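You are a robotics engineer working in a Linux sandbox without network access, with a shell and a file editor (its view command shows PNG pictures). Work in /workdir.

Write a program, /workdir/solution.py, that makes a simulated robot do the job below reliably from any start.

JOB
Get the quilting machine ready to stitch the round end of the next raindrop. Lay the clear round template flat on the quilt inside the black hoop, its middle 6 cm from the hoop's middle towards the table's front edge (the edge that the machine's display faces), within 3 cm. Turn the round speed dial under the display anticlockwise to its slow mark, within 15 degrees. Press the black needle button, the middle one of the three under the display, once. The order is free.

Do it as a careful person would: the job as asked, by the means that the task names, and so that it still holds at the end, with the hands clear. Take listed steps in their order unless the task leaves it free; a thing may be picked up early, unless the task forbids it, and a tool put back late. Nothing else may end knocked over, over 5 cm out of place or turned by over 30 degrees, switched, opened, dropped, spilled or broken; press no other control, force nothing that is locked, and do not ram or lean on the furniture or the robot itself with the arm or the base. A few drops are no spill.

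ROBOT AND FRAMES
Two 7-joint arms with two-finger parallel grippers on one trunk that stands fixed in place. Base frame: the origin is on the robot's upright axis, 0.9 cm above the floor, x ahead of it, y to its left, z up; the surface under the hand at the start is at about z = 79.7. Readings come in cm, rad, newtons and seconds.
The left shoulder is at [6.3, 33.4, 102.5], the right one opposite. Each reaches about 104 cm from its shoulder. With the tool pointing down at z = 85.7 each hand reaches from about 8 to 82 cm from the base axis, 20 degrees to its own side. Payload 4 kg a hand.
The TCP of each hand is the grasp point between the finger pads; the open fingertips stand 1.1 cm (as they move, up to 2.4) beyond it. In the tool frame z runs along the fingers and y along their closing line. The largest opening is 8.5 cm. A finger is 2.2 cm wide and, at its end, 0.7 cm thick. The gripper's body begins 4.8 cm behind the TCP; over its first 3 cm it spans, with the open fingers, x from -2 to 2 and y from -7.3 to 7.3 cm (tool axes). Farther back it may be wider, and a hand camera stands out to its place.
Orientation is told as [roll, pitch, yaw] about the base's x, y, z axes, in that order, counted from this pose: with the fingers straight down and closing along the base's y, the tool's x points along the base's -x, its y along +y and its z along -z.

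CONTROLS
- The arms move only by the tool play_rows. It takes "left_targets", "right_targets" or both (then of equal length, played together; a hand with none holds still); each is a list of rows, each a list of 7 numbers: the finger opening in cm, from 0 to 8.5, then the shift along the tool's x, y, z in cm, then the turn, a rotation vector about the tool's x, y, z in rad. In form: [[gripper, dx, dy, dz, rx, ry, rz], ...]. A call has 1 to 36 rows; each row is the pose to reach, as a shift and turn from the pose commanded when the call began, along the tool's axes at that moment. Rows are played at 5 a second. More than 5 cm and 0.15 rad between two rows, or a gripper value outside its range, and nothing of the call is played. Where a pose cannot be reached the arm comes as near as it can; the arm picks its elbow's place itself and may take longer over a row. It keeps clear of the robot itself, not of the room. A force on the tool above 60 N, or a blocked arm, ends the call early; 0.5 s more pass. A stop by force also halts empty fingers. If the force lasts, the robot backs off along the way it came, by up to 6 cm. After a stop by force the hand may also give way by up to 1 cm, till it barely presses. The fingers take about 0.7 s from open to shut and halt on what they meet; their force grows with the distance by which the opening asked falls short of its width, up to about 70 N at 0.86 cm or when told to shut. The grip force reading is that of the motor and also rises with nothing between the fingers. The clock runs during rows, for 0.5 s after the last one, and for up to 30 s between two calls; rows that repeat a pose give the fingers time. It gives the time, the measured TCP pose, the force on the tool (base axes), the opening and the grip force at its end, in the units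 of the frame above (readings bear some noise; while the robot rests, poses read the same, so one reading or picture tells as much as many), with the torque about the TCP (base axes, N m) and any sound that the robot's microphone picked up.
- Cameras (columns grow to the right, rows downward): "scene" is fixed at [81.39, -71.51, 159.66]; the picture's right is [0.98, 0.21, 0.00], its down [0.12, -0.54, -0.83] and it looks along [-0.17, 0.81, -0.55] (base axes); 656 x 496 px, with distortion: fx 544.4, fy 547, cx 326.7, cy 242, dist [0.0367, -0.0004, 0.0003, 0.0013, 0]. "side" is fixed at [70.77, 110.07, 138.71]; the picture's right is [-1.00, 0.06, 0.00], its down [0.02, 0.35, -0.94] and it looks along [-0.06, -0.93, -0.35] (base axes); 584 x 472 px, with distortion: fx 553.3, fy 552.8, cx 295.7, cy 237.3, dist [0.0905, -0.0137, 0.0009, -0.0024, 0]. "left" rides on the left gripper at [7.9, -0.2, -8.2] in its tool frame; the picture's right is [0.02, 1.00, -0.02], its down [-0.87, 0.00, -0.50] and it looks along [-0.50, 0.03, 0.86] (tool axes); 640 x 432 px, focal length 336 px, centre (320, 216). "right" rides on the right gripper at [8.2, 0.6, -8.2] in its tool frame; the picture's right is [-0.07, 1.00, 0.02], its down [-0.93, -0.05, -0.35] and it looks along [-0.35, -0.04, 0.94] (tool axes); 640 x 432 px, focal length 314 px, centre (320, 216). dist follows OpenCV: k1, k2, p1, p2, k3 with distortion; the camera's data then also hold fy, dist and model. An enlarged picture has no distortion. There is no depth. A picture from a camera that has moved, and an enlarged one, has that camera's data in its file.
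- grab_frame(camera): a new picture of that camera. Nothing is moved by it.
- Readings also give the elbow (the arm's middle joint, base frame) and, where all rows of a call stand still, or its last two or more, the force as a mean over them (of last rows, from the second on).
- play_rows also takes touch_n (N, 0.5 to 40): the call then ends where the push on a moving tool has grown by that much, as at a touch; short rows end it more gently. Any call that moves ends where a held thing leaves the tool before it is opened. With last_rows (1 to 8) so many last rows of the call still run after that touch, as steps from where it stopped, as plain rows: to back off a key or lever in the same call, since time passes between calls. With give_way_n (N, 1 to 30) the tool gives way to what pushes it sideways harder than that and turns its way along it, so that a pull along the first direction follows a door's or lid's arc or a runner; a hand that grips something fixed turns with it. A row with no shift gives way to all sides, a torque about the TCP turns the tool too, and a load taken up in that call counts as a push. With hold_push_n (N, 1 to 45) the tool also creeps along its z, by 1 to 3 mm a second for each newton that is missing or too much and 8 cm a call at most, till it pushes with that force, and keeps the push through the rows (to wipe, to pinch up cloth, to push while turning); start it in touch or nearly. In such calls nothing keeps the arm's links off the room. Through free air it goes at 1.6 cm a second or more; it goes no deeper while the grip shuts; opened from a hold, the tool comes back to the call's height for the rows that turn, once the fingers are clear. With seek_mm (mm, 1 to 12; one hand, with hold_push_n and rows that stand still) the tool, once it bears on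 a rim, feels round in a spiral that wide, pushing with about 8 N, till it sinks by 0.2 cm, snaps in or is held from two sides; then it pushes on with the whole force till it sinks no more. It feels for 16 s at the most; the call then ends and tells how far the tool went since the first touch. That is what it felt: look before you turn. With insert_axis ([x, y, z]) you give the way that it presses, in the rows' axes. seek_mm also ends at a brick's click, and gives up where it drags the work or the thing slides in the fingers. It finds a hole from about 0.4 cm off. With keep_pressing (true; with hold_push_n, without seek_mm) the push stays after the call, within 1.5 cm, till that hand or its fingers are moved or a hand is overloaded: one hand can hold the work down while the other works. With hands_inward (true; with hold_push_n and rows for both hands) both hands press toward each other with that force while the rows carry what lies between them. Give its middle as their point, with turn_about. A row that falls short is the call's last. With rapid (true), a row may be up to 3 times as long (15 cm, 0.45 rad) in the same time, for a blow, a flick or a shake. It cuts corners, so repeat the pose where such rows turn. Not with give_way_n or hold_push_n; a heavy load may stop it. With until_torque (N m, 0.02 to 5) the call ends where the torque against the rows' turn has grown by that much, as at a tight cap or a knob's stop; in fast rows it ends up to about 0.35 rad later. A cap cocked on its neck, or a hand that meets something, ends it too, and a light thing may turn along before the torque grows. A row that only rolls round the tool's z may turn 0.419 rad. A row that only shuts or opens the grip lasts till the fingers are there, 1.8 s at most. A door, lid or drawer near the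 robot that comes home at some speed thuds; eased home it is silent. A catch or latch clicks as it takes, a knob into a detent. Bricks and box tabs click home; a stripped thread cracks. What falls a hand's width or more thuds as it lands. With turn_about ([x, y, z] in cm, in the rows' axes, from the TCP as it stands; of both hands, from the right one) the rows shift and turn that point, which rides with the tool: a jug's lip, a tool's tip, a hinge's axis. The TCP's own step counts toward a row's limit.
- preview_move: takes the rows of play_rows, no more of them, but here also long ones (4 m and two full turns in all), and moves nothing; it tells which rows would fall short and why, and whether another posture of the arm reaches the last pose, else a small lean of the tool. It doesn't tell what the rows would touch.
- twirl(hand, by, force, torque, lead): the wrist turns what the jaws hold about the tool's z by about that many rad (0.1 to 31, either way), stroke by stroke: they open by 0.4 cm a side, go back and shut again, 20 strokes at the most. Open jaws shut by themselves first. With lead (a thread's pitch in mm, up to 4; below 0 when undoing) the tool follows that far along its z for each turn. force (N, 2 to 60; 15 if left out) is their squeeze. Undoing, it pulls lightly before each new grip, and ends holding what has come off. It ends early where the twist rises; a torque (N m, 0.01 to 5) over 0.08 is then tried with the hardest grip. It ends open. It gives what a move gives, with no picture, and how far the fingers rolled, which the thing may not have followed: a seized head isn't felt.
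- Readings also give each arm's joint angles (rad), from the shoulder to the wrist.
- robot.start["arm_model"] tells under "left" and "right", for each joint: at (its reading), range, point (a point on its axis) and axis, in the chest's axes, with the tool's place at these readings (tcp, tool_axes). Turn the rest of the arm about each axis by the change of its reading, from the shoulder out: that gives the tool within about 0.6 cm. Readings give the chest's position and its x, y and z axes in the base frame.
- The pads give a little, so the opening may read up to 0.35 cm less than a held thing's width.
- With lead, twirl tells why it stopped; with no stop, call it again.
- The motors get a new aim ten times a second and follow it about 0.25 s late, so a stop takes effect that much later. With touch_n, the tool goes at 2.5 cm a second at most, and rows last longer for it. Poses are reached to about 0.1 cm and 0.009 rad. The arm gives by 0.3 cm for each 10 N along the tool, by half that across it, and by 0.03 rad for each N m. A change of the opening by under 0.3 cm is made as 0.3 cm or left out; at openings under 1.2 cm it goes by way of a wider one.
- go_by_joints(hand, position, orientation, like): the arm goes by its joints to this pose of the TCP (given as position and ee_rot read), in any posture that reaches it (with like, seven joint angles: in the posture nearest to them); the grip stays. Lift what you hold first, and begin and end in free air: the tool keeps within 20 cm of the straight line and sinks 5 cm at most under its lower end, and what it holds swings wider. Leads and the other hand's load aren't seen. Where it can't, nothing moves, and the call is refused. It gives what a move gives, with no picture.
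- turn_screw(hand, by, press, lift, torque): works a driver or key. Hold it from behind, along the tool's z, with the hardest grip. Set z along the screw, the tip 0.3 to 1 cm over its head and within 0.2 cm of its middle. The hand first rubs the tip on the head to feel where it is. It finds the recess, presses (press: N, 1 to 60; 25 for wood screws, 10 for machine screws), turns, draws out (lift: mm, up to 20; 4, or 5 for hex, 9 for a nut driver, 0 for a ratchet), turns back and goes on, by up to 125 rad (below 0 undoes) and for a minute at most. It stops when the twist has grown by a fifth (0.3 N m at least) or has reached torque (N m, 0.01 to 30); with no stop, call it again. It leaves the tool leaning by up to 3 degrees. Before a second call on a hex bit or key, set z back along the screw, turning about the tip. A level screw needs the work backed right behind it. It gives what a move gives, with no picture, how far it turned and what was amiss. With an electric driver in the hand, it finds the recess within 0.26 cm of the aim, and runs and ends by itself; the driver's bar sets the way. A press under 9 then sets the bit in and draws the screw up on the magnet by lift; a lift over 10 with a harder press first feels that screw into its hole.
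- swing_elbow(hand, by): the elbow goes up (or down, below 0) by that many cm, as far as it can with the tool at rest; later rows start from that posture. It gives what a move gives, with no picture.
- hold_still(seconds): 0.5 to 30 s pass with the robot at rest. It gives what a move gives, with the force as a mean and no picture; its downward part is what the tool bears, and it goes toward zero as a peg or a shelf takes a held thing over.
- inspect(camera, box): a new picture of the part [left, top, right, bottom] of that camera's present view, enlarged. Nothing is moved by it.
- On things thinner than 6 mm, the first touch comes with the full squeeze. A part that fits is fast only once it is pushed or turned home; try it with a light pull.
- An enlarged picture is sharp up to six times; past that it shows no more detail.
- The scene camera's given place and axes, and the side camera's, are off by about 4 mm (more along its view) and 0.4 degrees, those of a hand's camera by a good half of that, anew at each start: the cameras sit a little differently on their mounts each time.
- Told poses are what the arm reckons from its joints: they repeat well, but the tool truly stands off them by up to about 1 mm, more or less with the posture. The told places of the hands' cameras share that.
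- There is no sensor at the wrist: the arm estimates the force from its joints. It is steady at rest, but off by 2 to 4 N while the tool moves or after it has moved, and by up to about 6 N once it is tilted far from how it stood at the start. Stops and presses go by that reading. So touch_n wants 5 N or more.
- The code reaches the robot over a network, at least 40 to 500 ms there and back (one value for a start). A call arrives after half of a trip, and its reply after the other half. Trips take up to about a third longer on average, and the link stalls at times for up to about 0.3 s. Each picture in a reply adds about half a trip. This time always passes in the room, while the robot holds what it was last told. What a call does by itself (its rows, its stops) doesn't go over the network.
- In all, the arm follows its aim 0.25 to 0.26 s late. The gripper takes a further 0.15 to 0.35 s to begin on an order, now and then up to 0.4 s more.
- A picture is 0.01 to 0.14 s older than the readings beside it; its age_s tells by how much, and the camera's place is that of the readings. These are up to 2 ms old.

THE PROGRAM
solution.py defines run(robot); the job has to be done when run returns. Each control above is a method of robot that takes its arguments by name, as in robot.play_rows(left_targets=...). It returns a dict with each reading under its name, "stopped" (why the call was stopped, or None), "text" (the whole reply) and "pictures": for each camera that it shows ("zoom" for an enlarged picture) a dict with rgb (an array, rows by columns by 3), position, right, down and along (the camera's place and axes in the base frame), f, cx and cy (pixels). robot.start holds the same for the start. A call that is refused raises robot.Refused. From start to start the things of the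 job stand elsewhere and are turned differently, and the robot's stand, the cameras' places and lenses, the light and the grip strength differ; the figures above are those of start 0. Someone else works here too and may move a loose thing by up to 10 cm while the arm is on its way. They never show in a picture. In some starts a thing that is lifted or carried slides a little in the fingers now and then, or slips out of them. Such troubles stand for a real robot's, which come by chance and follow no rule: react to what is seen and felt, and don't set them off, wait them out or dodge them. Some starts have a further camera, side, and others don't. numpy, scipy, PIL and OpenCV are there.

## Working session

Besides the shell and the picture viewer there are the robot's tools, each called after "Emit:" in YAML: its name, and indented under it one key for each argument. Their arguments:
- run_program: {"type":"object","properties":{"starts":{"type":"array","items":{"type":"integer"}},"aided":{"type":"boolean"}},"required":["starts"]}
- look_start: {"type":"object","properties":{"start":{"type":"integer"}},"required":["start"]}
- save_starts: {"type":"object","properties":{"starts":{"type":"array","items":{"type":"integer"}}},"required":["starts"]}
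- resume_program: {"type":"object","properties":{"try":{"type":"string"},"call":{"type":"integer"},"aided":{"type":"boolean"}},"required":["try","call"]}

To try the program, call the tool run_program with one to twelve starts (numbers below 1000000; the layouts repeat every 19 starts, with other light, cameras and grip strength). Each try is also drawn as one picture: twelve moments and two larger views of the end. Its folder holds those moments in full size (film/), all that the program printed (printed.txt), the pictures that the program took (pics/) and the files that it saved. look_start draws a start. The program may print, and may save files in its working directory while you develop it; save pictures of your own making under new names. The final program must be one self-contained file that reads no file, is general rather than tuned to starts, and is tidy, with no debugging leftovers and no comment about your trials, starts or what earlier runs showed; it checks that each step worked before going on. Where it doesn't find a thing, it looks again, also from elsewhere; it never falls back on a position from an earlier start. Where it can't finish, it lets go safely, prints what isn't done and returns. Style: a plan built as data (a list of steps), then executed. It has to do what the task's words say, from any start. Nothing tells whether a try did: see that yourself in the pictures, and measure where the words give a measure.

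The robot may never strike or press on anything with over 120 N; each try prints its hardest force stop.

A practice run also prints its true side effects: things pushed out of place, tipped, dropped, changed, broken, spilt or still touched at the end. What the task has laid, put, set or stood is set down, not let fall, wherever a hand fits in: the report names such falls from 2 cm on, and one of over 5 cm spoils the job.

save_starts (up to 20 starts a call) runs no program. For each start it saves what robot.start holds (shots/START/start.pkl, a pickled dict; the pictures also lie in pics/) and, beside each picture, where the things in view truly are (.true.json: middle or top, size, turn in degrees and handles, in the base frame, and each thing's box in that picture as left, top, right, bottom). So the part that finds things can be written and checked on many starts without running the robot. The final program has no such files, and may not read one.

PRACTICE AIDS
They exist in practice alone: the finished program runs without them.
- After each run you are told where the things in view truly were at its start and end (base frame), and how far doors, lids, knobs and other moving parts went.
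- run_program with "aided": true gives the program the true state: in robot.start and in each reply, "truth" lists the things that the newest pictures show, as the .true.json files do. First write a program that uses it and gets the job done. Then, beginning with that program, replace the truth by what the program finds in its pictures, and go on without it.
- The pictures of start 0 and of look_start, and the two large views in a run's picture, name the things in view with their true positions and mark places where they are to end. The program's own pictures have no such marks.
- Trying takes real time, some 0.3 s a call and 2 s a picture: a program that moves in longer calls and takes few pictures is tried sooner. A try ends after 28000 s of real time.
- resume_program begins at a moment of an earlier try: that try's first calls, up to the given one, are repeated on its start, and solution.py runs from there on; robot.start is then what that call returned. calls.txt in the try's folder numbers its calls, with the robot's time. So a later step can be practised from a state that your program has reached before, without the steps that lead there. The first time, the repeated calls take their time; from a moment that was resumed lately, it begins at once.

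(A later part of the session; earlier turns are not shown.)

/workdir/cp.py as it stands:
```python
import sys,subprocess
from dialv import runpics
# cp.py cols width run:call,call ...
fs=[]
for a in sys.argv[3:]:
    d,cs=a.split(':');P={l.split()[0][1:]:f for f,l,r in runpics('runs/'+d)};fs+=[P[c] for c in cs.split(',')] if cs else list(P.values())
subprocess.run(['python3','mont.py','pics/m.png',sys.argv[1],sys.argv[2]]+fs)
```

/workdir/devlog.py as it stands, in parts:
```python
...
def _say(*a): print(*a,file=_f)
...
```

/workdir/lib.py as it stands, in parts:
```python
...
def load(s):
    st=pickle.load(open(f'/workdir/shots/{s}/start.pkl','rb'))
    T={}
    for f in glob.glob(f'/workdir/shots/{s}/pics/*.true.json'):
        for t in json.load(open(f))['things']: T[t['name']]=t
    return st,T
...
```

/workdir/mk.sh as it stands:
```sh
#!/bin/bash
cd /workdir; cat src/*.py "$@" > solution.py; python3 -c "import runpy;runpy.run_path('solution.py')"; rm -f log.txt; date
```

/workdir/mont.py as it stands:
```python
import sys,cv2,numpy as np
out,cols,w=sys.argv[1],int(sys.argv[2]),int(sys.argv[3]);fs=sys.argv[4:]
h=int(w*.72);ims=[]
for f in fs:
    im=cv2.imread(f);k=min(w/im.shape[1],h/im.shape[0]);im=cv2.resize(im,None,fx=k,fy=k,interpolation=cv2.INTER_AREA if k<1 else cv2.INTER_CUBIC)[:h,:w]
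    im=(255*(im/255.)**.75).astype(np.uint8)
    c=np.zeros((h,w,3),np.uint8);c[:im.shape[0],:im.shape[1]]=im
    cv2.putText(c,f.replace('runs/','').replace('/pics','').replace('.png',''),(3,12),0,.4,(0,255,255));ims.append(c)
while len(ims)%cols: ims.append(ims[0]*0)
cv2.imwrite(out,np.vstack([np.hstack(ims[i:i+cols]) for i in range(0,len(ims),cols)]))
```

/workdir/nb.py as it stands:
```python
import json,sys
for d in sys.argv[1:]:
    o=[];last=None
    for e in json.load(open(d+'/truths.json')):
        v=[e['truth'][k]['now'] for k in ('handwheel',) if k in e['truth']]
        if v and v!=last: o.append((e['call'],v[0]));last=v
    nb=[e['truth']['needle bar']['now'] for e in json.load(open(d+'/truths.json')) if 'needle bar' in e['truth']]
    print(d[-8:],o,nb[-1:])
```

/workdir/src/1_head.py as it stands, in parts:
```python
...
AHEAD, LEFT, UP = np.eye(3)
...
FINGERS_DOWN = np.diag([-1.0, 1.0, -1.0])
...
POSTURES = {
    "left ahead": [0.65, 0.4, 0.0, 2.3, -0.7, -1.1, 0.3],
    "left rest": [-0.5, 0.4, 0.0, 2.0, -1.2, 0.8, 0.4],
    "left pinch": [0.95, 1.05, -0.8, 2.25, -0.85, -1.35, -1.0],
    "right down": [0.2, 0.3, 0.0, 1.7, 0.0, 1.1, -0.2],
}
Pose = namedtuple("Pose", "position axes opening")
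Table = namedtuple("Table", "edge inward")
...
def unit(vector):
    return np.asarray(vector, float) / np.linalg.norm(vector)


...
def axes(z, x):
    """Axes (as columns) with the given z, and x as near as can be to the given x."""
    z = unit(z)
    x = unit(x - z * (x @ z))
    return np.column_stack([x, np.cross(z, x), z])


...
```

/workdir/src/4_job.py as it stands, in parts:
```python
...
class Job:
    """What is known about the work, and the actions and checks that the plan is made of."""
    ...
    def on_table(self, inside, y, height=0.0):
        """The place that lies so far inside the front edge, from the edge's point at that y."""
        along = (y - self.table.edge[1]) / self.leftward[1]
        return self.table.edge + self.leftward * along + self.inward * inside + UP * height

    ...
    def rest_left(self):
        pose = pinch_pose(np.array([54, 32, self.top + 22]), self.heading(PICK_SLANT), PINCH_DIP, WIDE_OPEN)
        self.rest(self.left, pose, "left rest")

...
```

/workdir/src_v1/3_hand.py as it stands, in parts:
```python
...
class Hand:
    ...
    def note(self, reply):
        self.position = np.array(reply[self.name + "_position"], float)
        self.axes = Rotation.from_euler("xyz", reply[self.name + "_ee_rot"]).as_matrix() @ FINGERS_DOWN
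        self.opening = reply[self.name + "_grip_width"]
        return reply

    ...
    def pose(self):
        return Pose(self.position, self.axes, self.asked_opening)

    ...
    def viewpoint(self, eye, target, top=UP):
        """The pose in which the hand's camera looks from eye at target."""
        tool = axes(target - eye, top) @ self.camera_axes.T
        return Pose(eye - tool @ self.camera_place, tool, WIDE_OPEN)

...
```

Emit:
run_program:
  starts: [76,85,86,87,88,89,90,91,92,93,94,95]
  aided: true

```text
start 76: the program ran to its end; ended at 756 s after 504 calls; force stops 0; side effects: template round on the floor; picture: runs/032_start76/film.png
truly, at the start (base frame, cm): round quilting template middle [41.6, 7.5, 80.0], turned 164.0 degrees; machine bed top [93.6, 18.1, 79.7], turned -88.0 degrees; speed dial middle [86.0, 17.7, 103.4], turned to 70.0 degrees (shut 0.0, open 140.0); needle up and down button middle [86.7, 17.8, 109.2], slid to -0.0 (shut 0.0, open 0.2)
truly, at the end (base frame, cm): round quilting template middle [24.1, -16.9, -0.6], turned 22.0 degrees; machine bed top [93.6, 18.1, 79.7], turned -88.0 degrees; speed dial middle [86.0, 17.7, 103.4], turned to 0.8 degrees (shut 0.0, open 140.0); needle up and down button middle [86.7, 17.8, 109.2], slid to -0.0 (shut 0.0, open 0.2); start and stop button middle [86.6, 21.4, 109.2], slid to -0.0 (shut 0.0, open 0.2); machine lamp button middle [86.9, 14.2, 109.2], slid to -0.0 (shut 0.0, open 0.2); thread tension dial middle [95.3, 14.0, 104.6], turned to 70.0 degrees (shut 0.0, open 140.0); needle bar middle [93.7, 18.1, 87.7], slid to 3.38 (shut 0.0, open 3.4)
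truly, parts that move: speed dial turns from 0 (shut) to 140 (open) degrees: 70 at the start, 0.8 to 70.1 on the way, 0.8 at the end; needle up and down button slides from 0 (shut) to 2 (open) mm: -0 at the start, -0 to -0 on the way, -0 at the end; machine lamp button slides from 0 (shut) to 2 (open) mm: -0 at the start, -0 to -0 on the way, -0 at the end; start and stop button slides from 0 (shut) to 2 (open) mm: -0 at the start, -0 to -0 on the way, -0 at the end; thread tension dial turns from 0 (shut) to 140 (open) degrees: 70 at the start, 70 to 70 on the way, 70 at the end; quilting foot slides from 0 (shut) to 10 (open) mm: -0 at the start, -0 to -0 on the way, -0 at the end; needle bar slides from 0 (shut) to 34 (open) mm: -0 at the start, -0 to 33.8 on the way, 33.8 at the end; handwheel turns from 0 (shut) to 360 (open) degrees: 0 at the start, 0 to 179.2 on the way, 179.2 at the end
While trying to lay the template in the hoop: the template does not stay in front of the pushing fingers
While trying to lay the template in the hoop: the template does not stay in front of the pushing fingers
While trying to lay the template in the hoop: the template does not stay in front of the pushing fingers
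While trying to lay the template in the hoop: the template does not stay in front of the pushing fingers
While trying to lay the template in the hoop: the template is no longer where it was seen
While trying to lay the template in the hoop: the template was not seen
Not done: lay the template in the hoop
Not done: get the template flat on its place

start 85: the program ran to its end; ended at 201 s after 92 calls; force stops 0; side effects: none; picture: runs/032_start85/film.png
truly, at the start (base frame, cm): round quilting template middle [47.7, -5.3, 73.3], turned -2.0 degrees; machine bed top [88.4, 3.5, 73.0], turned -95.0 degrees; speed dial middle [81.6, 4.1, 94.4], turned to 70.0 degrees (shut 0.0, open 140.0); needle up and down button middle [82.2, 4.0, 99.7], slid to -0.0 (shut 0.0, open 0.2)
truly, at the end (base frame, cm): round quilting template middle [81.1, 3.5, 73.6], turned -19.0 degrees; machine bed top [88.4, 3.5, 73.0], turned -95.0 degrees; speed dial middle [81.6, 4.1, 94.4], turned to 0.2 degrees (shut 0.0, open 140.0); needle up and down button middle [82.2, 4.0, 99.7], slid to -0.0 (shut 0.0, open 0.2); start and stop button middle [82.5, 7.3, 99.7], slid to -0.0 (shut 0.0, open 0.2); purple clip jaw middle [73.4, 53.7, 74.1], turned to -0.0 degrees (shut 0.0, open 29.0); binding clip middle [73.3, 53.7, 73.4], turned -166.0 degrees; machine lamp button middle [82.0, 0.8, 99.7], slid to -0.0 (shut 0.0, open 0.2)
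truly, parts that move: speed dial turns from 0 (shut) to 140 (open) degrees: 70 at the start, 0.2 to 70 on the way, 0.2 at the end; needle up and down button slides from 0 (shut) to 2 (open) mm: -0 at the start, -0 to -0 on the way, -0 at the end; machine lamp button slides from 0 (shut) to 2 (open) mm: -0 at the start, -0 to -0 on the way, -0 at the end; start and stop button slides from 0 (shut) to 2 (open) mm: -0 at the start, -0 to -0 on the way, -0 at the end; thread tension dial turns from 0 (shut) to 140 (open) degrees: 70 at the start, 70 to 70 on the way, 70 at the end; quilting foot slides from 0 (shut) to 9 (open) mm: -0 at the start, -0 to -0 on the way, -0 at the end; needle bar slides from 0 (shut) to 31 (open) mm: -0 at the start, -0 to 30.5 on the way, 30.5 at the end; handwheel turns from 0 (shut) to 360 (open) degrees: 0 at the start, 0 to 179.2 on the way, 179.2 at the end

start 86: the program ran to its end; ended at 179 s after 92 calls; force stops 0; side effects: none; picture: runs/032_start86/film.png
truly, at the start (base frame, cm): round quilting template middle [38.1, -1.7, 78.6], turned -141.0 degrees; machine bed top [88.0, 9.5, 78.3], turned -87.0 degrees; speed dial middle [80.6, 9.1, 101.5], turned to 70.0 degrees (shut 0.0, open 140.0); needle up and down button middle [81.3, 9.2, 107.2], slid to -0.0 (shut 0.0, open 0.2)
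truly, at the end (base frame, cm): round quilting template middle [80.4, 8.7, 79.0], turned -152.0 degrees; machine bed top [88.0, 9.5, 78.3], turned -87.0 degrees; speed dial middle [80.6, 9.1, 101.5], turned to -0.0 degrees (shut 0.0, open 140.0); needle up and down button middle [81.3, 9.2, 107.2], slid to -0.0 (shut 0.0, open 0.2); start and stop button middle [81.1, 12.7, 107.2], slid to -0.0 (shut 0.0, open 0.2); machine lamp button middle [81.5, 5.7, 107.2], slid to -0.0 (shut 0.0, open 0.2); thread tension dial middle [89.7, 5.6, 102.6], turned to 70.0 degrees (shut 0.0, open 140.0); needle bar middle [88.1, 9.5, 86.2], slid to 3.3 (shut 0.0, open 3.3); quilting foot middle [87.9, 10.6, 82.8], slid to -0.0 (shut 0.0, open 0.9); quilting hoop middle [85.9, 9.0, 80.5], turned -87.0 degrees
truly, parts that move: speed dial turns from 0 (shut) to 140 (open) degrees: 70 at the start, -0 to 70 on the way, -0 at the end; needle up and down button slides from 0 (shut) to 2 (open) mm: -0 at the start, -0 to -0 on the way, -0 at the end; machine lamp button slides from 0 (shut) to 2 (open) mm: -0 at the start, -0 to -0 on the way, -0 at the end; start and stop button slides from 0 (shut) to 2 (open) mm: -0 at the start, -0 to -0 on the way, -0 at the end; thread tension dial turns from 0 (shut) to 140 (open) degrees: 70 at the start, 70 to 70 on the way, 70 at the end; quilting foot slides from 0 (shut) to 9 (open) mm: -0 at the start, -0 to -0 on the way, -0 at the end; needle bar slides from 0 (shut) to 33 (open) mm: -0 at the start, -0 to 33 on the way, 33 at the end; handwheel turns from 0 (shut) to 360 (open) degrees: 0 at the start, 0 to 179.2 on the way, 179.2 at the end

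start 87: the program ran to its end; ended at 206 s after 101 calls; force stops 0; side effects: none; picture: runs/032_start87/film.png
truly, at the start (base frame, cm): round quilting template middle [38.5, 7.4, 78.0], turned -14.0 degrees; machine bed top [88.7, 11.9, 77.7], turned -87.0 degrees; speed dial middle [81.3, 11.5, 100.8], turned to 70.0 degrees (shut 0.0, open 140.0); needle up and down button middle [82.0, 11.6, 106.5], slid to -0.0 (shut 0.0, open 0.2)
truly, at the end (base frame, cm): round quilting template middle [81.5, 10.4, 78.4], turned -35.0 degrees; machine bed top [88.7, 11.9, 77.7], turned -87.0 degrees; speed dial middle [81.3, 11.5, 100.8], turned to 1.0 degrees (shut 0.0, open 140.0); needle up and down button middle [82.0, 11.6, 106.5], slid to -0.0 (shut 0.0, open 0.2); start and stop button middle [81.8, 15.1, 106.5], slid to -0.0 (shut 0.0, open 0.2); machine lamp button middle [82.2, 8.1, 106.5], slid to -0.0 (shut 0.0, open 0.2); machine power switch middle [90.6, 15.7, 105.0], turned to 7.0 degrees (shut -7.0, open 7.0); thread tension dial middle [90.4, 7.9, 101.9], turned to 70.0 degrees (shut 0.0, open 140.0); foot lifter lever middle [94.5, 16.3, 98.8], turned to -0.0 degrees (shut 0.0, open 50.0); needle bar middle [88.8, 11.9, 85.5], slid to 3.29 (shut 0.0, open 3.3); quilting foot middle [88.6, 13.0, 82.2], slid to -0.0 (shut 0.0, open 0.9); quilting hoop middle [86.5, 11.4, 79.9], turned -88.0 degrees
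truly, parts that move: speed dial turns from 0 (shut) to 140 (open) degrees: 70 at the start, 1 to 70 on the way, 1 at the end; needle up and down button slides from 0 (shut) to 2 (open) mm: -0 at the start, -0 to -0 on the way, -0 at the end; machine lamp button slides from 0 (shut) to 2 (open) mm: -0 at the start, -0 to -0 on the way, -0 at the end; start and stop button slides from 0 (shut) to 2 (open) mm: -0 at the start, -0 to -0 on the way, -0 at the end; thread tension dial turns from 0 (shut) to 140 (open) degrees: 70 at the start, 70 to 70 on the way, 70 at the end; machine power switch turns from -7 (shut) to 7 (open) degrees: 7 at the start, 7 to 7 on the way, 7 at the end; foot lifter lever turns from 0 (shut) to 50 (open) degrees: -0 at the start, -0 to -0 on the way, -0 at the end; needle bar slides from 0 (shut) to 33 (open) mm: -0 at the start, -0 to 32.9 on the way, 32.9 at the end

start 88: the program ran to its end; ended at 230 s after 98 calls; force stops 0; side effects: none; picture: runs/032_start88/film.png
truly, at the start (base frame, cm): round quilting template middle [38.1, 3.9, 69.7], turned 112.0 degrees; machine bed top [83.0, 10.6, 69.4], turned -86.0 degrees; speed dial middle [76.4, 10.2, 90.1], turned to 70.0 degrees (shut 0.0, open 140.0); needle up and down button middle [77.0, 10.2, 95.1], slid to -0.0 (shut 0.0, open 0.2); start and stop button middle [76.8, 13.4, 95.1], slid to -0.0 (shut 0.0, open 0.2)
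truly, at the end (base frame, cm): round quilting template middle [75.4, 10.2, 70.0], turned 99.0 degrees; machine bed top [83.0, 10.6, 69.4], turned -86.0 degrees; speed dial middle [76.4, 10.2, 90.1], turned to -0.0 degrees (shut 0.0, open 140.0); needle up and down button middle [77.0, 10.2, 95.1], slid to -0.0 (shut 0.0, open 0.2); start and stop button middle [76.8, 13.4, 95.1], slid to -0.0 (shut 0.0, open 0.2); machine lamp button middle [77.2, 7.1, 95.1], slid to -0.0 (shut 0.0, open 0.2); machine power switch middle [84.6, 14.1, 93.8], turned to 7.0 degrees (shut -7.0, open 7.0); foot lifter lever middle [88.1, 14.7, 88.3], turned to -0.0 degrees (shut 0.0, open 50.0); thread tension dial middle [84.6, 7.1, 91.1], turned to 70.0 degrees (shut 0.0, open 140.0); needle bar middle [83.1, 10.6, 76.4], slid to 2.94 (shut 0.0, open 3.0); quilting foot middle [82.8, 11.6, 73.4], slid to -0.0 (shut 0.0, open 0.8); quilting hoop middle [81.0, 10.2, 71.4], turned -86.0 degrees; practice quilt square middle [71.0, -47.5, 69.7], its own corners [[59.6, -38.7, 69.7], [62.1, -58.8, 69.7], [82.3, -56.2, 69.7], [79.7, -36.2, 69.7]], 100% lying open; purple clip jaw middle [71.9, 61.4, 70.4], turned to -0.0 degrees (shut 0.0, open 29.0); binding clip middle [71.8, 61.4, 69.8], turned -115.0 degrees
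truly, parts that move: speed dial turns from 0 (shut) to 140 (open) degrees: 70 at the start, -0 to 70 on the way, -0 at the end; needle up and down button slides from 0 (shut) to 2 (open) mm: -0 at the start, -0 to -0 on the way, -0 at the end; start and stop button slides from 0 (shut) to 2 (open) mm: -0 at the start, -0 to -0 on the way, -0 at the end; machine lamp button slides from 0 (shut) to 2 (open) mm: -0 at the start, -0 to -0 on the way, -0 at the end; machine power switch turns from -7 (shut) to 7 (open) degrees: 7 at the start, 7 to 7 on the way, 7 at the end; thread tension dial turns from 0 (shut) to 140 (open) degrees: 70 at the start, 70 to 70 on the way, 70 at the end; foot lifter lever turns from 0 (shut) to 50 (open) degrees: -0 at the start, -0 to -0 on the way, -0 at the end; handwheel turns from 0 (shut) to 360 (open) degrees: 0 at the start, 0 to 179.1 on the way, 179.1 at the end

start 89: the program ran to its end; ended at 174 s after 91 calls; force stops 0; side effects: none; picture: runs/032_start89/film.png
truly, at the start (base frame, cm): round quilting template middle [48.6, -10.4, 70.3], turned -111.0 degrees; machine bed top [90.5, 2.2, 70.0], turned -94.0 degrees; speed dial middle [83.9, 2.6, 90.8], turned to 70.0 degrees (shut 0.0, open 140.0); needle up and down button middle [84.5, 2.6, 95.9], slid to -0.0 (shut 0.0, open 0.2)
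truly, at the end (base frame, cm): round quilting template middle [83.5, 2.7, 70.7], turned -124.0 degrees; machine bed top [90.5, 2.2, 70.0], turned -94.0 degrees; speed dial middle [83.9, 2.6, 90.8], turned to 0.6 degrees (shut 0.0, open 140.0); needle up and down button middle [84.5, 2.6, 95.9], slid to -0.0 (shut 0.0, open 0.2); start and stop button middle [84.7, 5.7, 95.9], slid to -0.0 (shut 0.0, open 0.2); purple clip jaw middle [81.4, 47.4, 71.1], turned to -0.0 degrees (shut 0.0, open 29.0); binding clip middle [81.3, 47.4, 70.4], turned -101.0 degrees; machine lamp button middle [84.3, -0.6, 95.9], slid to -0.0 (shut 0.0, open 0.2)
truly, parts that move: speed dial turns from 0 (shut) to 140 (open) degrees: 70 at the start, 0.6 to 70 on the way, 0.6 at the end; needle up and down button slides from 0 (shut) to 2 (open) mm: -0 at the start, -0 to -0 on the way, -0 at the end; machine lamp button slides from 0 (shut) to 2 (open) mm: -0 at the start, -0 to -0 on the way, -0 at the end; start and stop button slides from 0 (shut) to 2 (open) mm: -0 at the start, -0 to -0 on the way, -0 at the end; machine power switch turns from -7 (shut) to 7 (open) degrees: 7 at the start, 7 to 7 on the way, 7 at the end; thread tension dial turns from 0 (shut) to 140 (open) degrees: 70 at the start, 70 to 70 on the way, 70 at the end; foot lifter lever turns from 0 (shut) to 50 (open) degrees: -0 at the start, -0 to -0 on the way, -0 at the end; quilting foot slides from 0 (shut) to 8 (open) mm: -0 at the start, -0 to -0 on the way, -0 at the end

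start 90: the program ran to its end; ended at 320 s after 146 calls; force stops 0; side effects: none; picture: runs/032_start90/film.png
truly, at the start (base frame, cm): round quilting template middle [50.0, -4.5, 81.1], turned -135.0 degrees; machine bed top [88.2, 16.5, 80.8], turned -83.0 degrees; speed dial middle [80.7, 15.6, 104.5], turned to 70.0 degrees (shut 0.0, open 140.0); needle up and down button middle [81.5, 15.7, 110.3], slid to -0.0 (shut 0.0, open 0.2)
truly, at the end (base frame, cm): round quilting template middle [80.5, 14.9, 81.6], turned -163.0 degrees; machine bed top [88.2, 16.5, 80.8], turned -83.0 degrees; speed dial middle [80.7, 15.6, 104.5], turned to 0.0 degrees (shut 0.0, open 140.0); needle up and down button middle [81.5, 15.7, 110.3], slid to -0.0 (shut 0.0, open 0.2); start and stop button middle [81.0, 19.3, 110.3], slid to -0.0 (shut 0.0, open 0.2); machine lamp button middle [81.9, 12.1, 110.3], slid to -0.0 (shut 0.0, open 0.2); machine power switch middle [89.9, 20.6, 108.8], turned to 7.0 degrees (shut -7.0, open 7.0); thread tension dial middle [90.3, 12.6, 105.7], turned to 70.0 degrees (shut 0.0, open 140.0); foot lifter lever middle [93.9, 21.5, 102.5], turned to -0.0 degrees (shut 0.0, open 50.0); needle bar middle [88.4, 16.5, 88.9], slid to 3.37 (shut 0.0, open 3.4); quilting foot middle [88.1, 17.6, 85.4], slid to -0.0 (shut 0.0, open 1.0); quilting hoop middle [86.1, 15.8, 83.1], turned -84.0 degrees
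truly, parts that move: speed dial turns from 0 (shut) to 140 (open) degrees: 70 at the start, -0 to 70.1 on the way, 0 at the end; needle up and down button slides from 0 (shut) to 2 (open) mm: -0 at the start, -0 to -0 on the way, -0 at the end; machine lamp button slides from 0 (shut) to 2 (open) mm: -0 at the start, -0 to -0 on the way, -0 at the end; start and stop button slides from 0 (shut) to 2 (open) mm: -0 at the start, -0 to -0 on the way, -0 at the end; thread tension dial turns from 0 (shut) to 140 (open) degrees: 70 at the start, 70 to 70 on the way, 70 at the end; machine power switch turns from -7 (shut) to 7 (open) degrees: 7 at the start, 7 to 7 on the way, 7 at the end; foot lifter lever turns from 0 (shut) to 50 (open) degrees: -0 at the start, -0 to -0 on the way, -0 at the end; needle bar slides from 0 (shut) to 34 (open) mm: -0 at the start, -0 to 33.7 on the way, 33.7 at the end
While trying to lay the template in the hoop: the left hand did not arrive: stopped in row 8 (left hand): the held thing left the tool; the commanded pose is now the measured one

start 91: the program ran to its end; ended at 193 s after 93 calls; force stops 0; side effects: none; picture: runs/032_start91/film.png
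truly, at the start (base frame, cm): round quilting template middle [39.1, -2.4, 81.2], turned 62.0 degrees; machine bed top [91.6, 16.4, 80.9], turned -88.0 degrees; speed dial middle [83.9, 16.1, 105.0], turned to 70.0 degrees (shut 0.0, open 140.0); needle up and down button middle [84.7, 16.1, 110.9], slid to -0.0 (shut 0.0, open 0.2)
truly, at the end (base frame, cm): round quilting template middle [83.1, 16.0, 81.6], turned 43.0 degrees; machine bed top [91.6, 16.4, 80.9], turned -88.0 degrees; speed dial middle [83.9, 16.1, 105.0], turned to 0.0 degrees (shut 0.0, open 140.0); needle up and down button middle [84.7, 16.1, 110.9], slid to -0.0 (shut 0.0, open 0.2); start and stop button middle [84.5, 19.8, 110.9], slid to -0.0 (shut 0.0, open 0.2); machine lamp button middle [84.8, 12.5, 110.9], slid to -0.0 (shut 0.0, open 0.2); machine power switch middle [93.6, 20.4, 109.4], turned to 7.0 degrees (shut -7.0, open 7.0); thread tension dial middle [93.4, 12.3, 106.2], turned to 70.0 degrees (shut 0.0, open 140.0); needle bar middle [91.7, 16.4, 89.1], slid to 3.43 (shut 0.0, open 3.4); foot lifter lever middle [97.7, 20.9, 102.9], turned to -0.0 degrees (shut 0.0, open 50.0); quilting foot middle [91.5, 17.5, 85.6], slid to -0.0 (shut 0.0, open 1.0); quilting hoop middle [89.2, 16.0, 83.3], turned -88.0 degrees
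truly, parts that move: speed dial turns from 0 (shut) to 140 (open) degrees: 70 at the start, -0 to 70 on the way, 0 at the end; needle up and down button slides from 0 (shut) to 2 (open) mm: -0 at the start, -0 to -0 on the way, -0 at the end; machine lamp button slides from 0 (shut) to 2 (open) mm: -0 at the start, -0 to -0 on the way, -0 at the end; start and stop button slides from 0 (shut) to 2 (open) mm: -0 at the start, -0 to -0 on the way, -0 at the end; thread tension dial turns from 0 (shut) to 140 (open) degrees: 70 at the start, 70 to 70 on the way, 70 at the end; machine power switch turns from -7 (shut) to 7 (open) degrees: 7 at the start, 7 to 7 on the way, 7 at the end; foot lifter lever turns from 0 (shut) to 50 (open) degrees: -0 at the start, -0 to -0 on the way, -0 at the end; needle bar slides from 0 (shut) to 34 (open) mm: -0 at the start, -0 to 34.3 on the way, 34.3 at the end

start 92: the program ran to its end; ended at 189 s after 91 calls; force stops 0; side effects: none; picture: runs/032_start92/film.png
truly, at the start (base frame, cm): round quilting template middle [36.8, -11.0, 71.0], turned -94.0 degrees; machine bed top [87.3, -2.0, 70.8], turned -96.0 degrees; speed dial middle [80.6, -1.3, 91.8], turned to 70.0 degrees (shut 0.0, open 140.0); needle up and down button middle [81.2, -1.4, 97.0], slid to -0.0 (shut 0.0, open 0.2); machine lamp button middle [80.9, -4.6, 97.0], slid to -0.0 (shut 0.0, open 0.2)
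truly, at the end (base frame, cm): round quilting template middle [80.1, -1.3, 71.4], turned -113.0 degrees; machine bed top [87.3, -2.0, 70.8], turned -96.0 degrees; speed dial middle [80.6, -1.3, 91.8], turned to 0.9 degrees (shut 0.0, open 140.0); needle up and down button middle [81.2, -1.4, 97.0], slid to -0.0 (shut 0.0, open 0.2); purple clip jaw middle [76.0, 50.8, 71.8], turned to -0.0 degrees (shut 0.0, open 29.0); binding clip middle [76.0, 50.8, 71.2], turned -147.0 degrees; start and stop button middle [81.5, 1.8, 97.0], slid to -0.0 (shut 0.0, open 0.2); machine lamp button middle [80.9, -4.6, 97.0], slid to -0.0 (shut 0.0, open 0.2); practice quilt square middle [65.8, -58.6, 71.0], its own corners [[55.7, -47.8, 71.1], [55.0, -68.5, 71.1], [75.6, -69.2, 71.1], [76.4, -48.6, 71.1]], 100% lying open
truly, parts that move: speed dial turns from 0 (shut) to 140 (open) degrees: 70 at the start, 0 to 70 on the way, 0.9 at the end; needle up and down button slides from 0 (shut) to 2 (open) mm: -0 at the start, -0 to -0 on the way, -0 at the end; machine lamp button slides from 0 (shut) to 2 (open) mm: -0 at the start, -0 to -0 on the way, -0 at the end; start and stop button slides from 0 (shut) to 2 (open) mm: -0 at the start, -0 to -0 on the way, -0 at the end; thread tension dial turns from 0 (shut) to 140 (open) degrees: 70 at the start, 70 to 70 on the way, 70 at the end; quilting foot slides from 0 (shut) to 8 (open) mm: -0 at the start, -0 to -0 on the way, -0 at the end; needle bar slides from 0 (shut) to 30 (open) mm: -0 at the start, -0 to 30 on the way, 30 at the end; handwheel turns from 0 (shut) to 360 (open) degrees: 0 at the start, 0 to 179.1 on the way, 179.1 at the end

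start 93: the program ran to its end; ended at 228 s after 101 calls; force stops 0; side effects: none; picture: runs/032_start93/film.png
truly, at the start (base frame, cm): round quilting template middle [44.7, 6.8, 70.5], turned 130.0 degrees; machine bed top [86.9, 15.4, 70.2], turned -89.0 degrees; speed dial middle [80.2, 15.3, 91.0], turned to 70.0 degrees (shut 0.0, open 140.0); needle up and down button middle [80.9, 15.3, 96.1], slid to -0.0 (shut 0.0, open 0.2)
truly, at the end (base frame, cm): round quilting template middle [79.0, 15.5, 70.8], turned 114.0 degrees; machine bed top [86.9, 15.4, 70.2], turned -89.0 degrees; speed dial middle [80.2, 15.3, 91.0], turned to 0.6 degrees (shut 0.0, open 140.0); needle up and down button middle [80.9, 15.3, 96.1], slid to -0.0 (shut 0.0, open 0.2); start and stop button middle [80.8, 18.4, 96.1], slid to -0.0 (shut 0.0, open 0.2); machine lamp button middle [80.9, 12.1, 96.1], slid to -0.0 (shut 0.0, open 0.2); machine power switch middle [88.7, 18.8, 94.7], turned to 7.0 degrees (shut -7.0, open 7.0); thread tension dial middle [88.3, 11.8, 92.0], turned to 70.0 degrees (shut 0.0, open 140.0); foot lifter lever middle [92.2, 19.2, 89.2], turned to -0.0 degrees (shut 0.0, open 50.0); needle bar middle [87.0, 15.4, 77.3], slid to 2.95 (shut 0.0, open 3.0); practice quilt square middle [72.0, -42.4, 70.5], its own corners [[61.0, -33.0, 70.5], [62.5, -53.2, 70.5], [82.9, -51.7, 70.5], [81.3, -31.4, 70.5]], 100% lying open; quilting foot middle [86.8, 16.4, 74.2], slid to -0.0 (shut 0.0, open 0.8); quilting hoop middle [84.8, 15.0, 72.2], turned -89.0 degrees
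truly, parts that move: speed dial turns from 0 (shut) to 140 (open) degrees: 70 at the start, 0.6 to 70 on the way, 0.6 at the end; needle up and down button slides from 0 (shut) to 2 (open) mm: -0 at the start, -0 to -0 on the way, -0 at the end; machine lamp button slides from 0 (shut) to 2 (open) mm: -0 at the start, -0 to -0 on the way, -0 at the end; start and stop button slides from 0 (shut) to 2 (open) mm: -0 at the start, -0 to -0 on the way, -0 at the end; thread tension dial turns from 0 (shut) to 140 (open) degrees: 70 at the start, 70 to 70 on the way, 70 at the end; machine power switch turns from -7 (shut) to 7 (open) degrees: 7 at the start, 7 to 7 on the way, 7 at the end; foot lifter lever turns from 0 (shut) to 50 (open) degrees: -0 at the start, -0 to -0 on the way, -0 at the end; handwheel turns from 0 (shut) to 360 (open) degrees: 0 at the start, 0 to 179.1 on the way, 179.1 at the end

start 94: the program ran to its end; ended at 234 s after 116 calls; force stops 0; side effects: none; picture: runs/032_start94/film.png
truly, at the start (base frame, cm): round quilting template middle [53.3, 11.1, 70.3], turned -118.0 degrees; machine bed top [91.5, 16.8, 70.0], turned -87.0 degrees; speed dial middle [84.9, 16.5, 90.7], turned to 70.0 degrees (shut 0.0, open 140.0); needle up and down button middle [85.6, 16.5, 95.8], slid to -0.0 (shut 0.0, open 0.2)
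truly, at the end (base frame, cm): round quilting template middle [84.8, 15.8, 70.7], turned -133.0 degrees; machine bed top [91.5, 16.8, 70.0], turned -87.0 degrees; speed dial middle [84.9, 16.5, 90.7], turned to 0.2 degrees (shut 0.0, open 140.0); needle up and down button middle [85.6, 16.5, 95.8], slid to -0.0 (shut 0.0, open 0.2); start and stop button middle [85.4, 19.6, 95.8], slid to -0.0 (shut 0.0, open 0.2); machine lamp button middle [85.7, 13.4, 95.8], slid to -0.0 (shut 0.0, open 0.2); machine power switch middle [93.2, 20.2, 94.5], turned to 7.0 degrees (shut -7.0, open 7.0); thread tension dial middle [93.1, 13.3, 91.7], turned to 70.0 degrees (shut 0.0, open 140.0); foot lifter lever middle [96.8, 20.8, 89.0], turned to -0.0 degrees (shut 0.0, open 50.0); needle bar middle [91.6, 16.8, 77.1], slid to 2.94 (shut 0.0, open 3.0); quilting foot middle [91.4, 17.8, 74.1], slid to -0.0 (shut 0.0, open 0.8); quilting hoop middle [89.9, 16.1, 72.1], turned -87.0 degrees
truly, parts that move: speed dial turns from 0 (shut) to 140 (open) degrees: 70 at the start, 0.2 to 70 on the way, 0.2 at the end; needle up and down button slides from 0 (shut) to 2 (open) mm: -0 at the start, -0 to -0 on the way, -0 at the end; start and stop button slides from 0 (shut) to 2 (open) mm: -0 at the start, -0 to -0 on the way, -0 at the end; machine lamp button slides from 0 (shut) to 2 (open) mm: -0 at the start, -0 to -0 on the way, -0 at the end; machine power switch turns from -7 (shut) to 7 (open) degrees: 7 at the start, 7 to 7 on the way, 7 at the end; thread tension dial turns from 0 (shut) to 140 (open) degrees: 70 at the start, 70 to 70 on the way, 70 at the end; foot lifter lever turns from 0 (shut) to 50 (open) degrees: -0 at the start, -0 to -0 on the way, -0 at the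 end; quilting foot slides from 0 (shut) to 8 (open) mm: -0 at the start, -0 to -0 on the way, -0 at the end
#10 go_by_joints REFUSED it found no way there; nothing moved
While trying to find the machine's panel: the left hand did not arrive: out of reach
#13 go_by_joints REFUSED it found no way there; nothing moved
While trying to turn the speed dial to slow: the dial's pointer and marks were not seen

start 95: the program ran to its end; ended at 192 s after 101 calls; force stops 0; side effects: none; picture: runs/032_start95/film.png
truly, at the start (base frame, cm): round quilting template middle [41.6, 7.5, 80.0], turned 164.0 degrees; machine bed top [93.6, 18.1, 79.7], turned -88.0 degrees; speed dial middle [86.0, 17.7, 103.4], turned to 70.0 degrees (shut 0.0, open 140.0); needle up and down button middle [86.7, 17.8, 109.2], slid to -0.0 (shut 0.0, open 0.2)
truly, at the end (base frame, cm): round quilting template middle [85.9, 16.5, 80.4], turned 150.0 degrees; machine bed top [93.6, 18.1, 79.7], turned -88.0 degrees; speed dial middle [86.0, 17.7, 103.4], turned to 0.0 degrees (shut 0.0, open 140.0); needle up and down button middle [86.7, 17.8, 109.2], slid to -0.0 (shut 0.0, open 0.2); start and stop button middle [86.6, 21.4, 109.2], slid to -0.0 (shut 0.0, open 0.2); machine lamp button middle [86.9, 14.2, 109.2], slid to -0.0 (shut 0.0, open 0.2); machine power switch middle [95.5, 22.0, 107.7], turned to 7.0 degrees (shut -7.0, open 7.0); thread tension dial middle [95.3, 14.0, 104.6], turned to 70.0 degrees (shut 0.0, open 140.0); needle bar middle [93.7, 18.1, 87.7], slid to 3.38 (shut 0.0, open 3.4)
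truly, parts that move: speed dial turns from 0 (shut) to 140 (open) degrees: 70 at the start, 0 to 70 on the way, 0 at the end; needle up and down button slides from 0 (shut) to 2 (open) mm: -0 at the start, -0 to -0 on the way, -0 at the end; machine lamp button slides from 0 (shut) to 2 (open) mm: -0 at the start, -0 to -0 on the way, -0 at the end; start and stop button slides from 0 (shut) to 2 (open) mm: -0 at the start, -0 to -0 on the way, -0 at the end; thread tension dial turns from 0 (shut) to 140 (open) degrees: 70 at the start, 70 to 70 on the way, 70 at the end; machine power switch turns from -7 (shut) to 7 (open) degrees: 7 at the start, 7 to 7 on the way, 7 at the end; foot lifter lever turns from 0 (shut) to 50 (open) degrees: -0 at the start, -0 to -0 on the way, -0 at the end; quilting foot slides from 0 (shut) to 10 (open) mm: -0 at the start, -0 to -0 on the way, -0 at the end
```

```bash
cd /workdir && python3 nb.py runs/032* | tr '\n' ' '; echo; sed -n '9,20p' runs/032_start94/log.txt | cut -c1-200; grep -n -B3 -A12 "see_dial None" runs/032_start94/log.txt | cut -c1-120;  echo; grep -E "pic|see_" runs/032_start76/log.txt | sed -n '/^#6[0-9] pic/,$p' | sed 's/ \[0.0, 0.0, 1.0\])//; s/    > see_//' | tr '\n' ' ' | cut -c1-2600; python3 cp.py 3 520 032_start94:$(grep -B1 "see_dial None" runs/032_start94/log.txt | head -1 | cut -d' ' -f1 | tr -d '#') 032_start76:$(grep -B1 "rim_towards False" runs/032_start76/log.txt | head -1 | cut -d' ' -f1 | tr -d '#')
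```

```text
_start76 [(13, 0.0), (31, 179.2)] [3.38] _start85 [(11, 0.0), (31, 179.2)] [3.05] _start86 [(11, 0.0), (31, 179.2)] [3.3] _start87 [(11, 0.0), (31, 179.2)] [3.29] _start88 [(11, 0.0), (31, 179.1)] [2.94] _start89 [(11, 0.0), (31, 179.1)] [2.96] _start90 [(11, 0.0), (31, 179.2)] [3.37] _start91 [(13, 0.0), (31, 179.2)] [3.43] _start92 [(11, 0.0), (31, 179.1)] [3.0] _start93 [(11, 0.0), (31, 179.1)] [2.95] _start94 [(15, 0.0), (35, 179.1)] [2.94] _start95 [(13, 0.0), (31, 179.2)] [3.38] 
#8 pl r 20.8 p 38.9 -9.1 70.8 f 0 0 0 w 0.0 q 0.6 0.8 -0.0 2.0 0.0 0.3 -0.6 stopped in row 9 (right hand): touch; 
#9 pl r 24.0 p 41.7 -29.9 95.1 f -0 1 -2 w 8.52 q 0.1 0.2 0.0 1.9 -0.0 1.0 -0.0 
#10 go_by_joints REFUSED it found no way there; nothing moved
#11 pl l 27.8 p 51.3 15.5 108.7 f 0 -2 -2 w 8.52 q 0.5 0.8 -0.8 1.7 1.5 2.1 3.1 left hand out of reach, approached as far as the arm can: row 15 (row 15: joint 6, 7 at its end (1 is at the shoulder); 
#12 go l 37.1 p 55.3 30.8 96.0 f -1 -2 -1 w 8.52 q -0.6 0.4 -0.2 2.1 -1.4 0.7 0.8 
#13 go_by_joints REFUSED it found no way there; nothing moved
#14 pl l 42.1 p 59.6 1.6 102.7 f -0 -0 -2 w 8.52 q 1.7 1.9 1.8 2.2 -3.1 0.5 1.2 
#15 pic left [53.3, 11.1, 70.3] 0
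#16 pl l 45.0 p 76.9 17.0 93.6 f 0 -2 -3 w 8.52 q 1.1 2.1 1.9 1.9 -2.9 0.7 1.7 
#17 pic left [53.3, 11.1, 70.3] 0
#18 pl l 49.0 p 76.8 17.0 93.6 f 1 -3 -3 w 8.52 q 1.2 2.0 1.8 1.9 -3.1 0.6 0.1 
#19 pic left [53.3, 11.1, 70.3] 0
39-    > see_change 2.33
40-#36 pl l 72.3 p 72.6 16.3 87.8 f -0 -2 -5 w 8.52 q 1.3 2.1 1.7 2.0 -2.8 0.6 0.8 left hand out of reach, approached as
41-#37 pic left [53.3, 11.1, 70.3] 0
42:    > see_dial None
43-#38 pl l 74.2 p 64.6 15.5 91.6 f 2 -2 -2 w 8.52 q 1.5 2.0 1.7 2.2 -2.7 0.7 0.8 
44-#39 go l 83.5 p 55.3 30.8 96.0 f 0 -0 -2 w 8.52 q -0.6 0.4 -0.2 2.1 -1.4 0.7 0.8 
45-#40 pl l 90.5 p 74.2 16.2 93.3 f -0 -2 -2 w 8.52 q 0.3 1.2 -0.3 1.8 -0.4 -1.8 0.3 
46-#41 pic left [53.3, 11.1, 70.3] 0
47-    > see_dial ([85.76, 16.42, 90.72] -1.00 71.00)
48-#42 pl l 92.5 p 80.2 16.2 90.7 f -1 -1 -2 w 5.32 q 0.3 1.1 -0.1 1.7 -0.4 -1.3 0.8 
49-#43 pl l 94.3 p 82.8 16.3 90.8 f -1 -2 -2 w 5.32 q 0.3 1.1 -0.1 1.6 -0.4 -1.3 0.8 
50-#44 pl l 96.7 p 82.8 16.2 90.7 f -0 -4 -3 w 2.81 q 0.3 1.1 -0.1 1.6 -0.4 -1.3 0.8 
51-#45 pl l 100.1 p 82.7 16.4 90.7 f -1 -1 -3 w 2.81 q 0.1 1.2 -0.5 1.6 -0.3 -1.4 -0.1 heard: click
52-#46 pl l 101.9 p 82.7 16.3 90.7 f -2 -0 -2 w 5.36 q 0.1 1.2 -0.5 1.6 -0.3 -1.4 -0.1 
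53-#47 pl l 103.3 p 77.8 16.0 90.8 f 1 -1 -3 w 5.36 q 0.1 1.2 -0.5 1.8 -0.3 -1.5 -0.1 
54-#48 pl l 105.4 p 74.1 16.3 93.2 f -1 -3 -4 w 8.52 q 0.3 1.2 -0.3 1.8 -0.4 -1.8 0.3 

#63 pic right [40.7, -8.9, 80.0] 0 rim_towards True #66 pic right [40.2, -22.2, 80.0] 0 rim_towards True #69 pic right [40.2, -22.2, 80.0] 0 disc None #71 pic left [40.2, -22.2, 80.0] 0 disc ([40.34, -22.33, 80.01] 4.99 disc ([40.35, -22.31, 80.02] 4.98 #76 pic right [39.4, -21.4, 80.0] 0 rim_towards False #79 pic right [39.4, -21.4, 80.0] 0 disc ([39.27, -21.14, 80.02] 5.05 disc ([39.28, -21.14, 80.03] 5.05 #83 pic right [38.3, -20.4, 80.0] 0 rim_towards False #86 pic right [38.3, -20.4, 80.0] 0 disc None #88 pic left [38.3, -20.4, 80.0] 0 disc ([38.41, -20.5, 80.03] 4.96 disc ([38.4, -20.52, 80.02] 4.97 #93 pic right [37.4, -19.6, 80.0] 0 rim_towards False #96 pic right [37.4, -19.6, 80.0] 0 disc None #98 pic left [37.4, -19.6, 80.0] 0 disc ([37.51, -19.72, 80.02] 4.96 disc ([37.5, -19.72, 80.02] 4.96 #103 pic right [36.5, -18.8, 80.0] 0 rim_towards False #106 pic right [36.5, -18.8, 80.0] 0 disc None #108 pic left [36.5, -18.8, 80.0] 0 disc ([36.62, -18.9, 80.02] 4.93 disc ([36.62, -18.92, 80.02] 4.93 #113 pic right [36.2, -18.6, 80.0] 0 rim_towards False #116 pic right [36.2, -18.6, 80.0] 0 disc None #118 pic left [36.2, -18.6, 80.0] 0 disc ([36.35, -18.71, 80.02] 4.93 disc ([36.36, -18.7, 80.03] 4.92 #123 pic right [36.2, -18.6, 80.0] 0 rim_towards False #126 pic right [36.2, -18.6, 80.0] 0 disc ([36.1, -18.36, 80.03] 5.04 disc ([36.1, -18.37, 80.03] 5.04 #130 pic right [36.0, -18.3, 80.0] 0 rim_towards False #137 pic right [36.0, -18.3, 80.0] 0 disc None #139 pic right [36.0, -18.3, 80.0] 0 disc None #141 pic right [36.0, -18.3, 80.0] 0 disc None #143 pic right [36.0, -18.3, 80.0] 0 disc None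 #145 pic right [36.0, -18.3, 80.0] 0 disc None #147 pic left [36.0, -18.3, 80.0] 0 disc ([36.3, -18.3, 80.03] 4.94 #150 pic right [36.0, -18.3, 80.0] 0 disc None #152 pic left [36.0, -18.3, 80.0] 0 disc ([36.17, -18.35, 80.03] 4.93 disc ([36.18, -18.35, 80.03] 4.93 #157 pic right [36.0, -18.2, 80.0] 0 rim_towards False #160 pic right [36.0, -18.2, 80.0] 0 disc None #162 pic left [36.0, -18.2, 80.0] 0 disc ([36.14, -18.29, 80.03] 4.93 disc ([36.14, -18.33, 80.0] 4.94 #167 pic right [36.0, -18.2, 80.0] 0 rim_towards False #170 pic right [36.0, -18.2, 80.0] 0 disc None #172 pic left [36.0, -18.2, 80.0] 0 disc ([36.1, -18.24, 80.0] 4.95 disc ([36.11, -18.22, 80.02] 4.94 #177 pic right [35.9, -18.1, 80.0] 0 rim_towards False #180 pic right [35.9, -18.1, 80.0] 0 disc None #182 pic left [35.9, -18.1, 80.0] 0 disc ([36.06, -18.21, 80.02] 4.93 disc ([36.07, -18.2, 80.02] 4.95 #187 pic right [35.9, -18.1, 80.0] 0 rim_towards False #190 pic right [35.9, -18.1, 80.0] 0 di
```

View /workdir/pics/m.png

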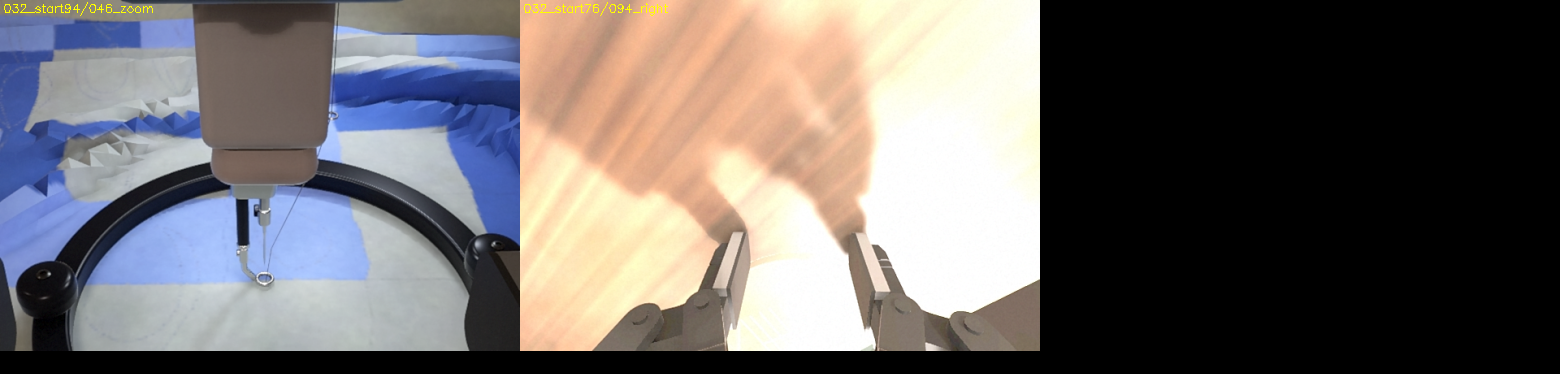

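```bash
cd /workdir && for d in runs/025* runs/032*; do echo ${d:14} $(grep "^#10 " $d/log.txt | sed 's/.* p //; s/ f .* q / q /'); done | tr '\n' '|'; echo; grep -c REFUSED runs/0[0-3]*/log.txt | grep -v ":0"; python3 - <<'E'
from lib import *
st=load(0)[0];m=st['arm_model']['left'];print([j['range'] for j in m['joints']] if 'joints' in m else m)
E
cat > e5.py <<'E'

def run(robot):
    job=Job(robot);A=np.array;job.table=Table(A([40.2,-12,70.1]),unit([1,.05,0]));L=job.left
    region = job.on_table(50, 6, 24)
    def attempt(name,pose,like):
        try:
            r=L.note(robot.go_by_joints(hand='left',position=pose.position.tolist(),like=like,orientation=Rotation.from_matrix(pose.axes @ FINGERS_DOWN).as_euler("xyz").tolist()))
            _say('OK',name,pose.position.round(0),np.round(r['left_joint angles'],1));job.rest_left()
        except robot.Refused as e: _say('NO',name,pose.position.round(0),str(e)[:20])
    job.rest_left()
    for eye in ((50,9,41),(50,3,39),(50,14,37),(50,9,45),(50,20,41),(54,9,41),(46,9,41),(50,9,35)):
        attempt(eye,L.viewpoint(A(eye)+UP*job.top,region),POSTURES['left ahead'])
    for p in ((60,15,30),(60,25,30),(60,33,30),(60,25,38),(60,25,22),(55,25,30),(65,25,30)):
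        attempt(p,Pose(A(p)+UP*job.top,axes(AHEAD,UP),8.5),POSTURES['left ahead'])
E
./mk.sh e5.py devlog.py
```

```text
65 57.2 8.1 112.0 q 0.8 0.3 -0.0 2.2 -0.9 -1.1 0.5|69 57.8 8.5 102.1 q 0.8 0.7 -0.0 2.3 -0.7 -1.4 0.2|75 58.4 8.5 103.0 q 0.9 0.7 0.1 2.3 -0.8 -1.4 0.0|76 55.2 30.8 105.6 q -0.5 0.2 -0.1 2.0 -1.1 0.9 0.4|77 55.3 30.8 99.4 q -0.6 0.4 -0.2 2.1 -1.2 0.8 0.6|78 57.9 8.7 103.1 q 1.0 0.7 0.2 2.3 -0.8 -1.3 0.0|79 58.0 8.7 106.2 q 0.7 0.5 -0.0 2.4 -0.6 -1.3 0.2|80 56.9 8.1 111.2 q 0.8 0.3 -0.1 2.2 -0.9 -1.1 0.5|81 57.9 7.6 113.1 q 0.6 0.3 -0.1 2.3 -0.5 -1.1 0.3|82 57.3 8.3 105.6 q 0.8 0.5 -0.1 2.3 -0.8 -1.2 0.2|76 57.8 9.2 111.5 q 0.8 0.4 -0.0 2.2 -0.9 -1.1 0.5|85 57.1 7.2 105.8 q 0.7 0.5 -0.1 2.4 -0.5 -1.3 0.2|86 57.5 9.9 110.6 q 0.8 0.4 -0.0 2.3 -0.8 -1.2 0.5|87 57.6 8.4 110.0 q 0.8 0.4 -0.0 2.3 -0.9 -1.2 0.2|88 57.2 8.3 101.3 q 0.9 0.7 0.0 2.3 -0.9 -1.3 0.0|89 58.6 7.3 104.1 q 0.8 0.7 0.0 2.3 -0.6 -1.6 -0.1|90 57.8 10.1 113.6 q 0.7 0.4 -0.3 2.1 -1.2 -1.3 0.7|91 58.6 7.5 114.0 q 0.8 0.4 -0.0 2.2 -0.8 -1.2 0.3|92 57.8 7.2 103.9 q 0.8 0.7 0.2 2.4 -0.4 -1.4 -0.1|93 58.5 7.9 103.8 q 0.8 0.7 -0.1 2.3 -0.7 -1.5 0.1|94 #10 go_by_joints REFUSED it found no way there; nothing moved|95 58.8 8.2 113.0 q 0.7 0.4 -0.0 2.3 -0.7 -1.2 0.4|
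runs/032_start94/log.txt:2
{'at': [0.57893, -0.06423, 0.12217, 1.41948, 0.00873, 1.786, 2.68484], 'range': [[-3.05433, 3.05433], [-2.19911, 2.19911], [-3.05433, 3.05433], [0.03491, 2.53073], [-3.05433, 3.05433], [-2.04204, 2.04204], [-3.05433, 3.05433]], 'point': [[6.0, 33.0, -12.84], [6.29, 33.45, 0.0], [5.51, 34.72, 20.99], [4.1, 34.89, 41.99], [22.1, 25.36, 46.45], [31.39, 20.8, 48.71], [31.39, 20.79, 31.97]], 'axis': [[0.0, 0.0, -1.0], [0.5471, 0.837, 0.0], [-0.0538, 0.0352, 0.9979], [0.4413, 0.8973, -0.0078], [0.8774, -0.4296, 0.2135], [0.4397, 0.8982, 0.0006], [0.0002, 0.0006, -1.0]], 'slides': [False, False, False, False, False, False, False], 'tcp': [31.39, 20.8, 17.76], 'tool_axes': [[-1.0, -0.0015, -0.0002], [-0.0015, 1.0, 0.0006], [0.0002, 0.0006, -1.0]]}
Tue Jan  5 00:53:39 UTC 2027
```

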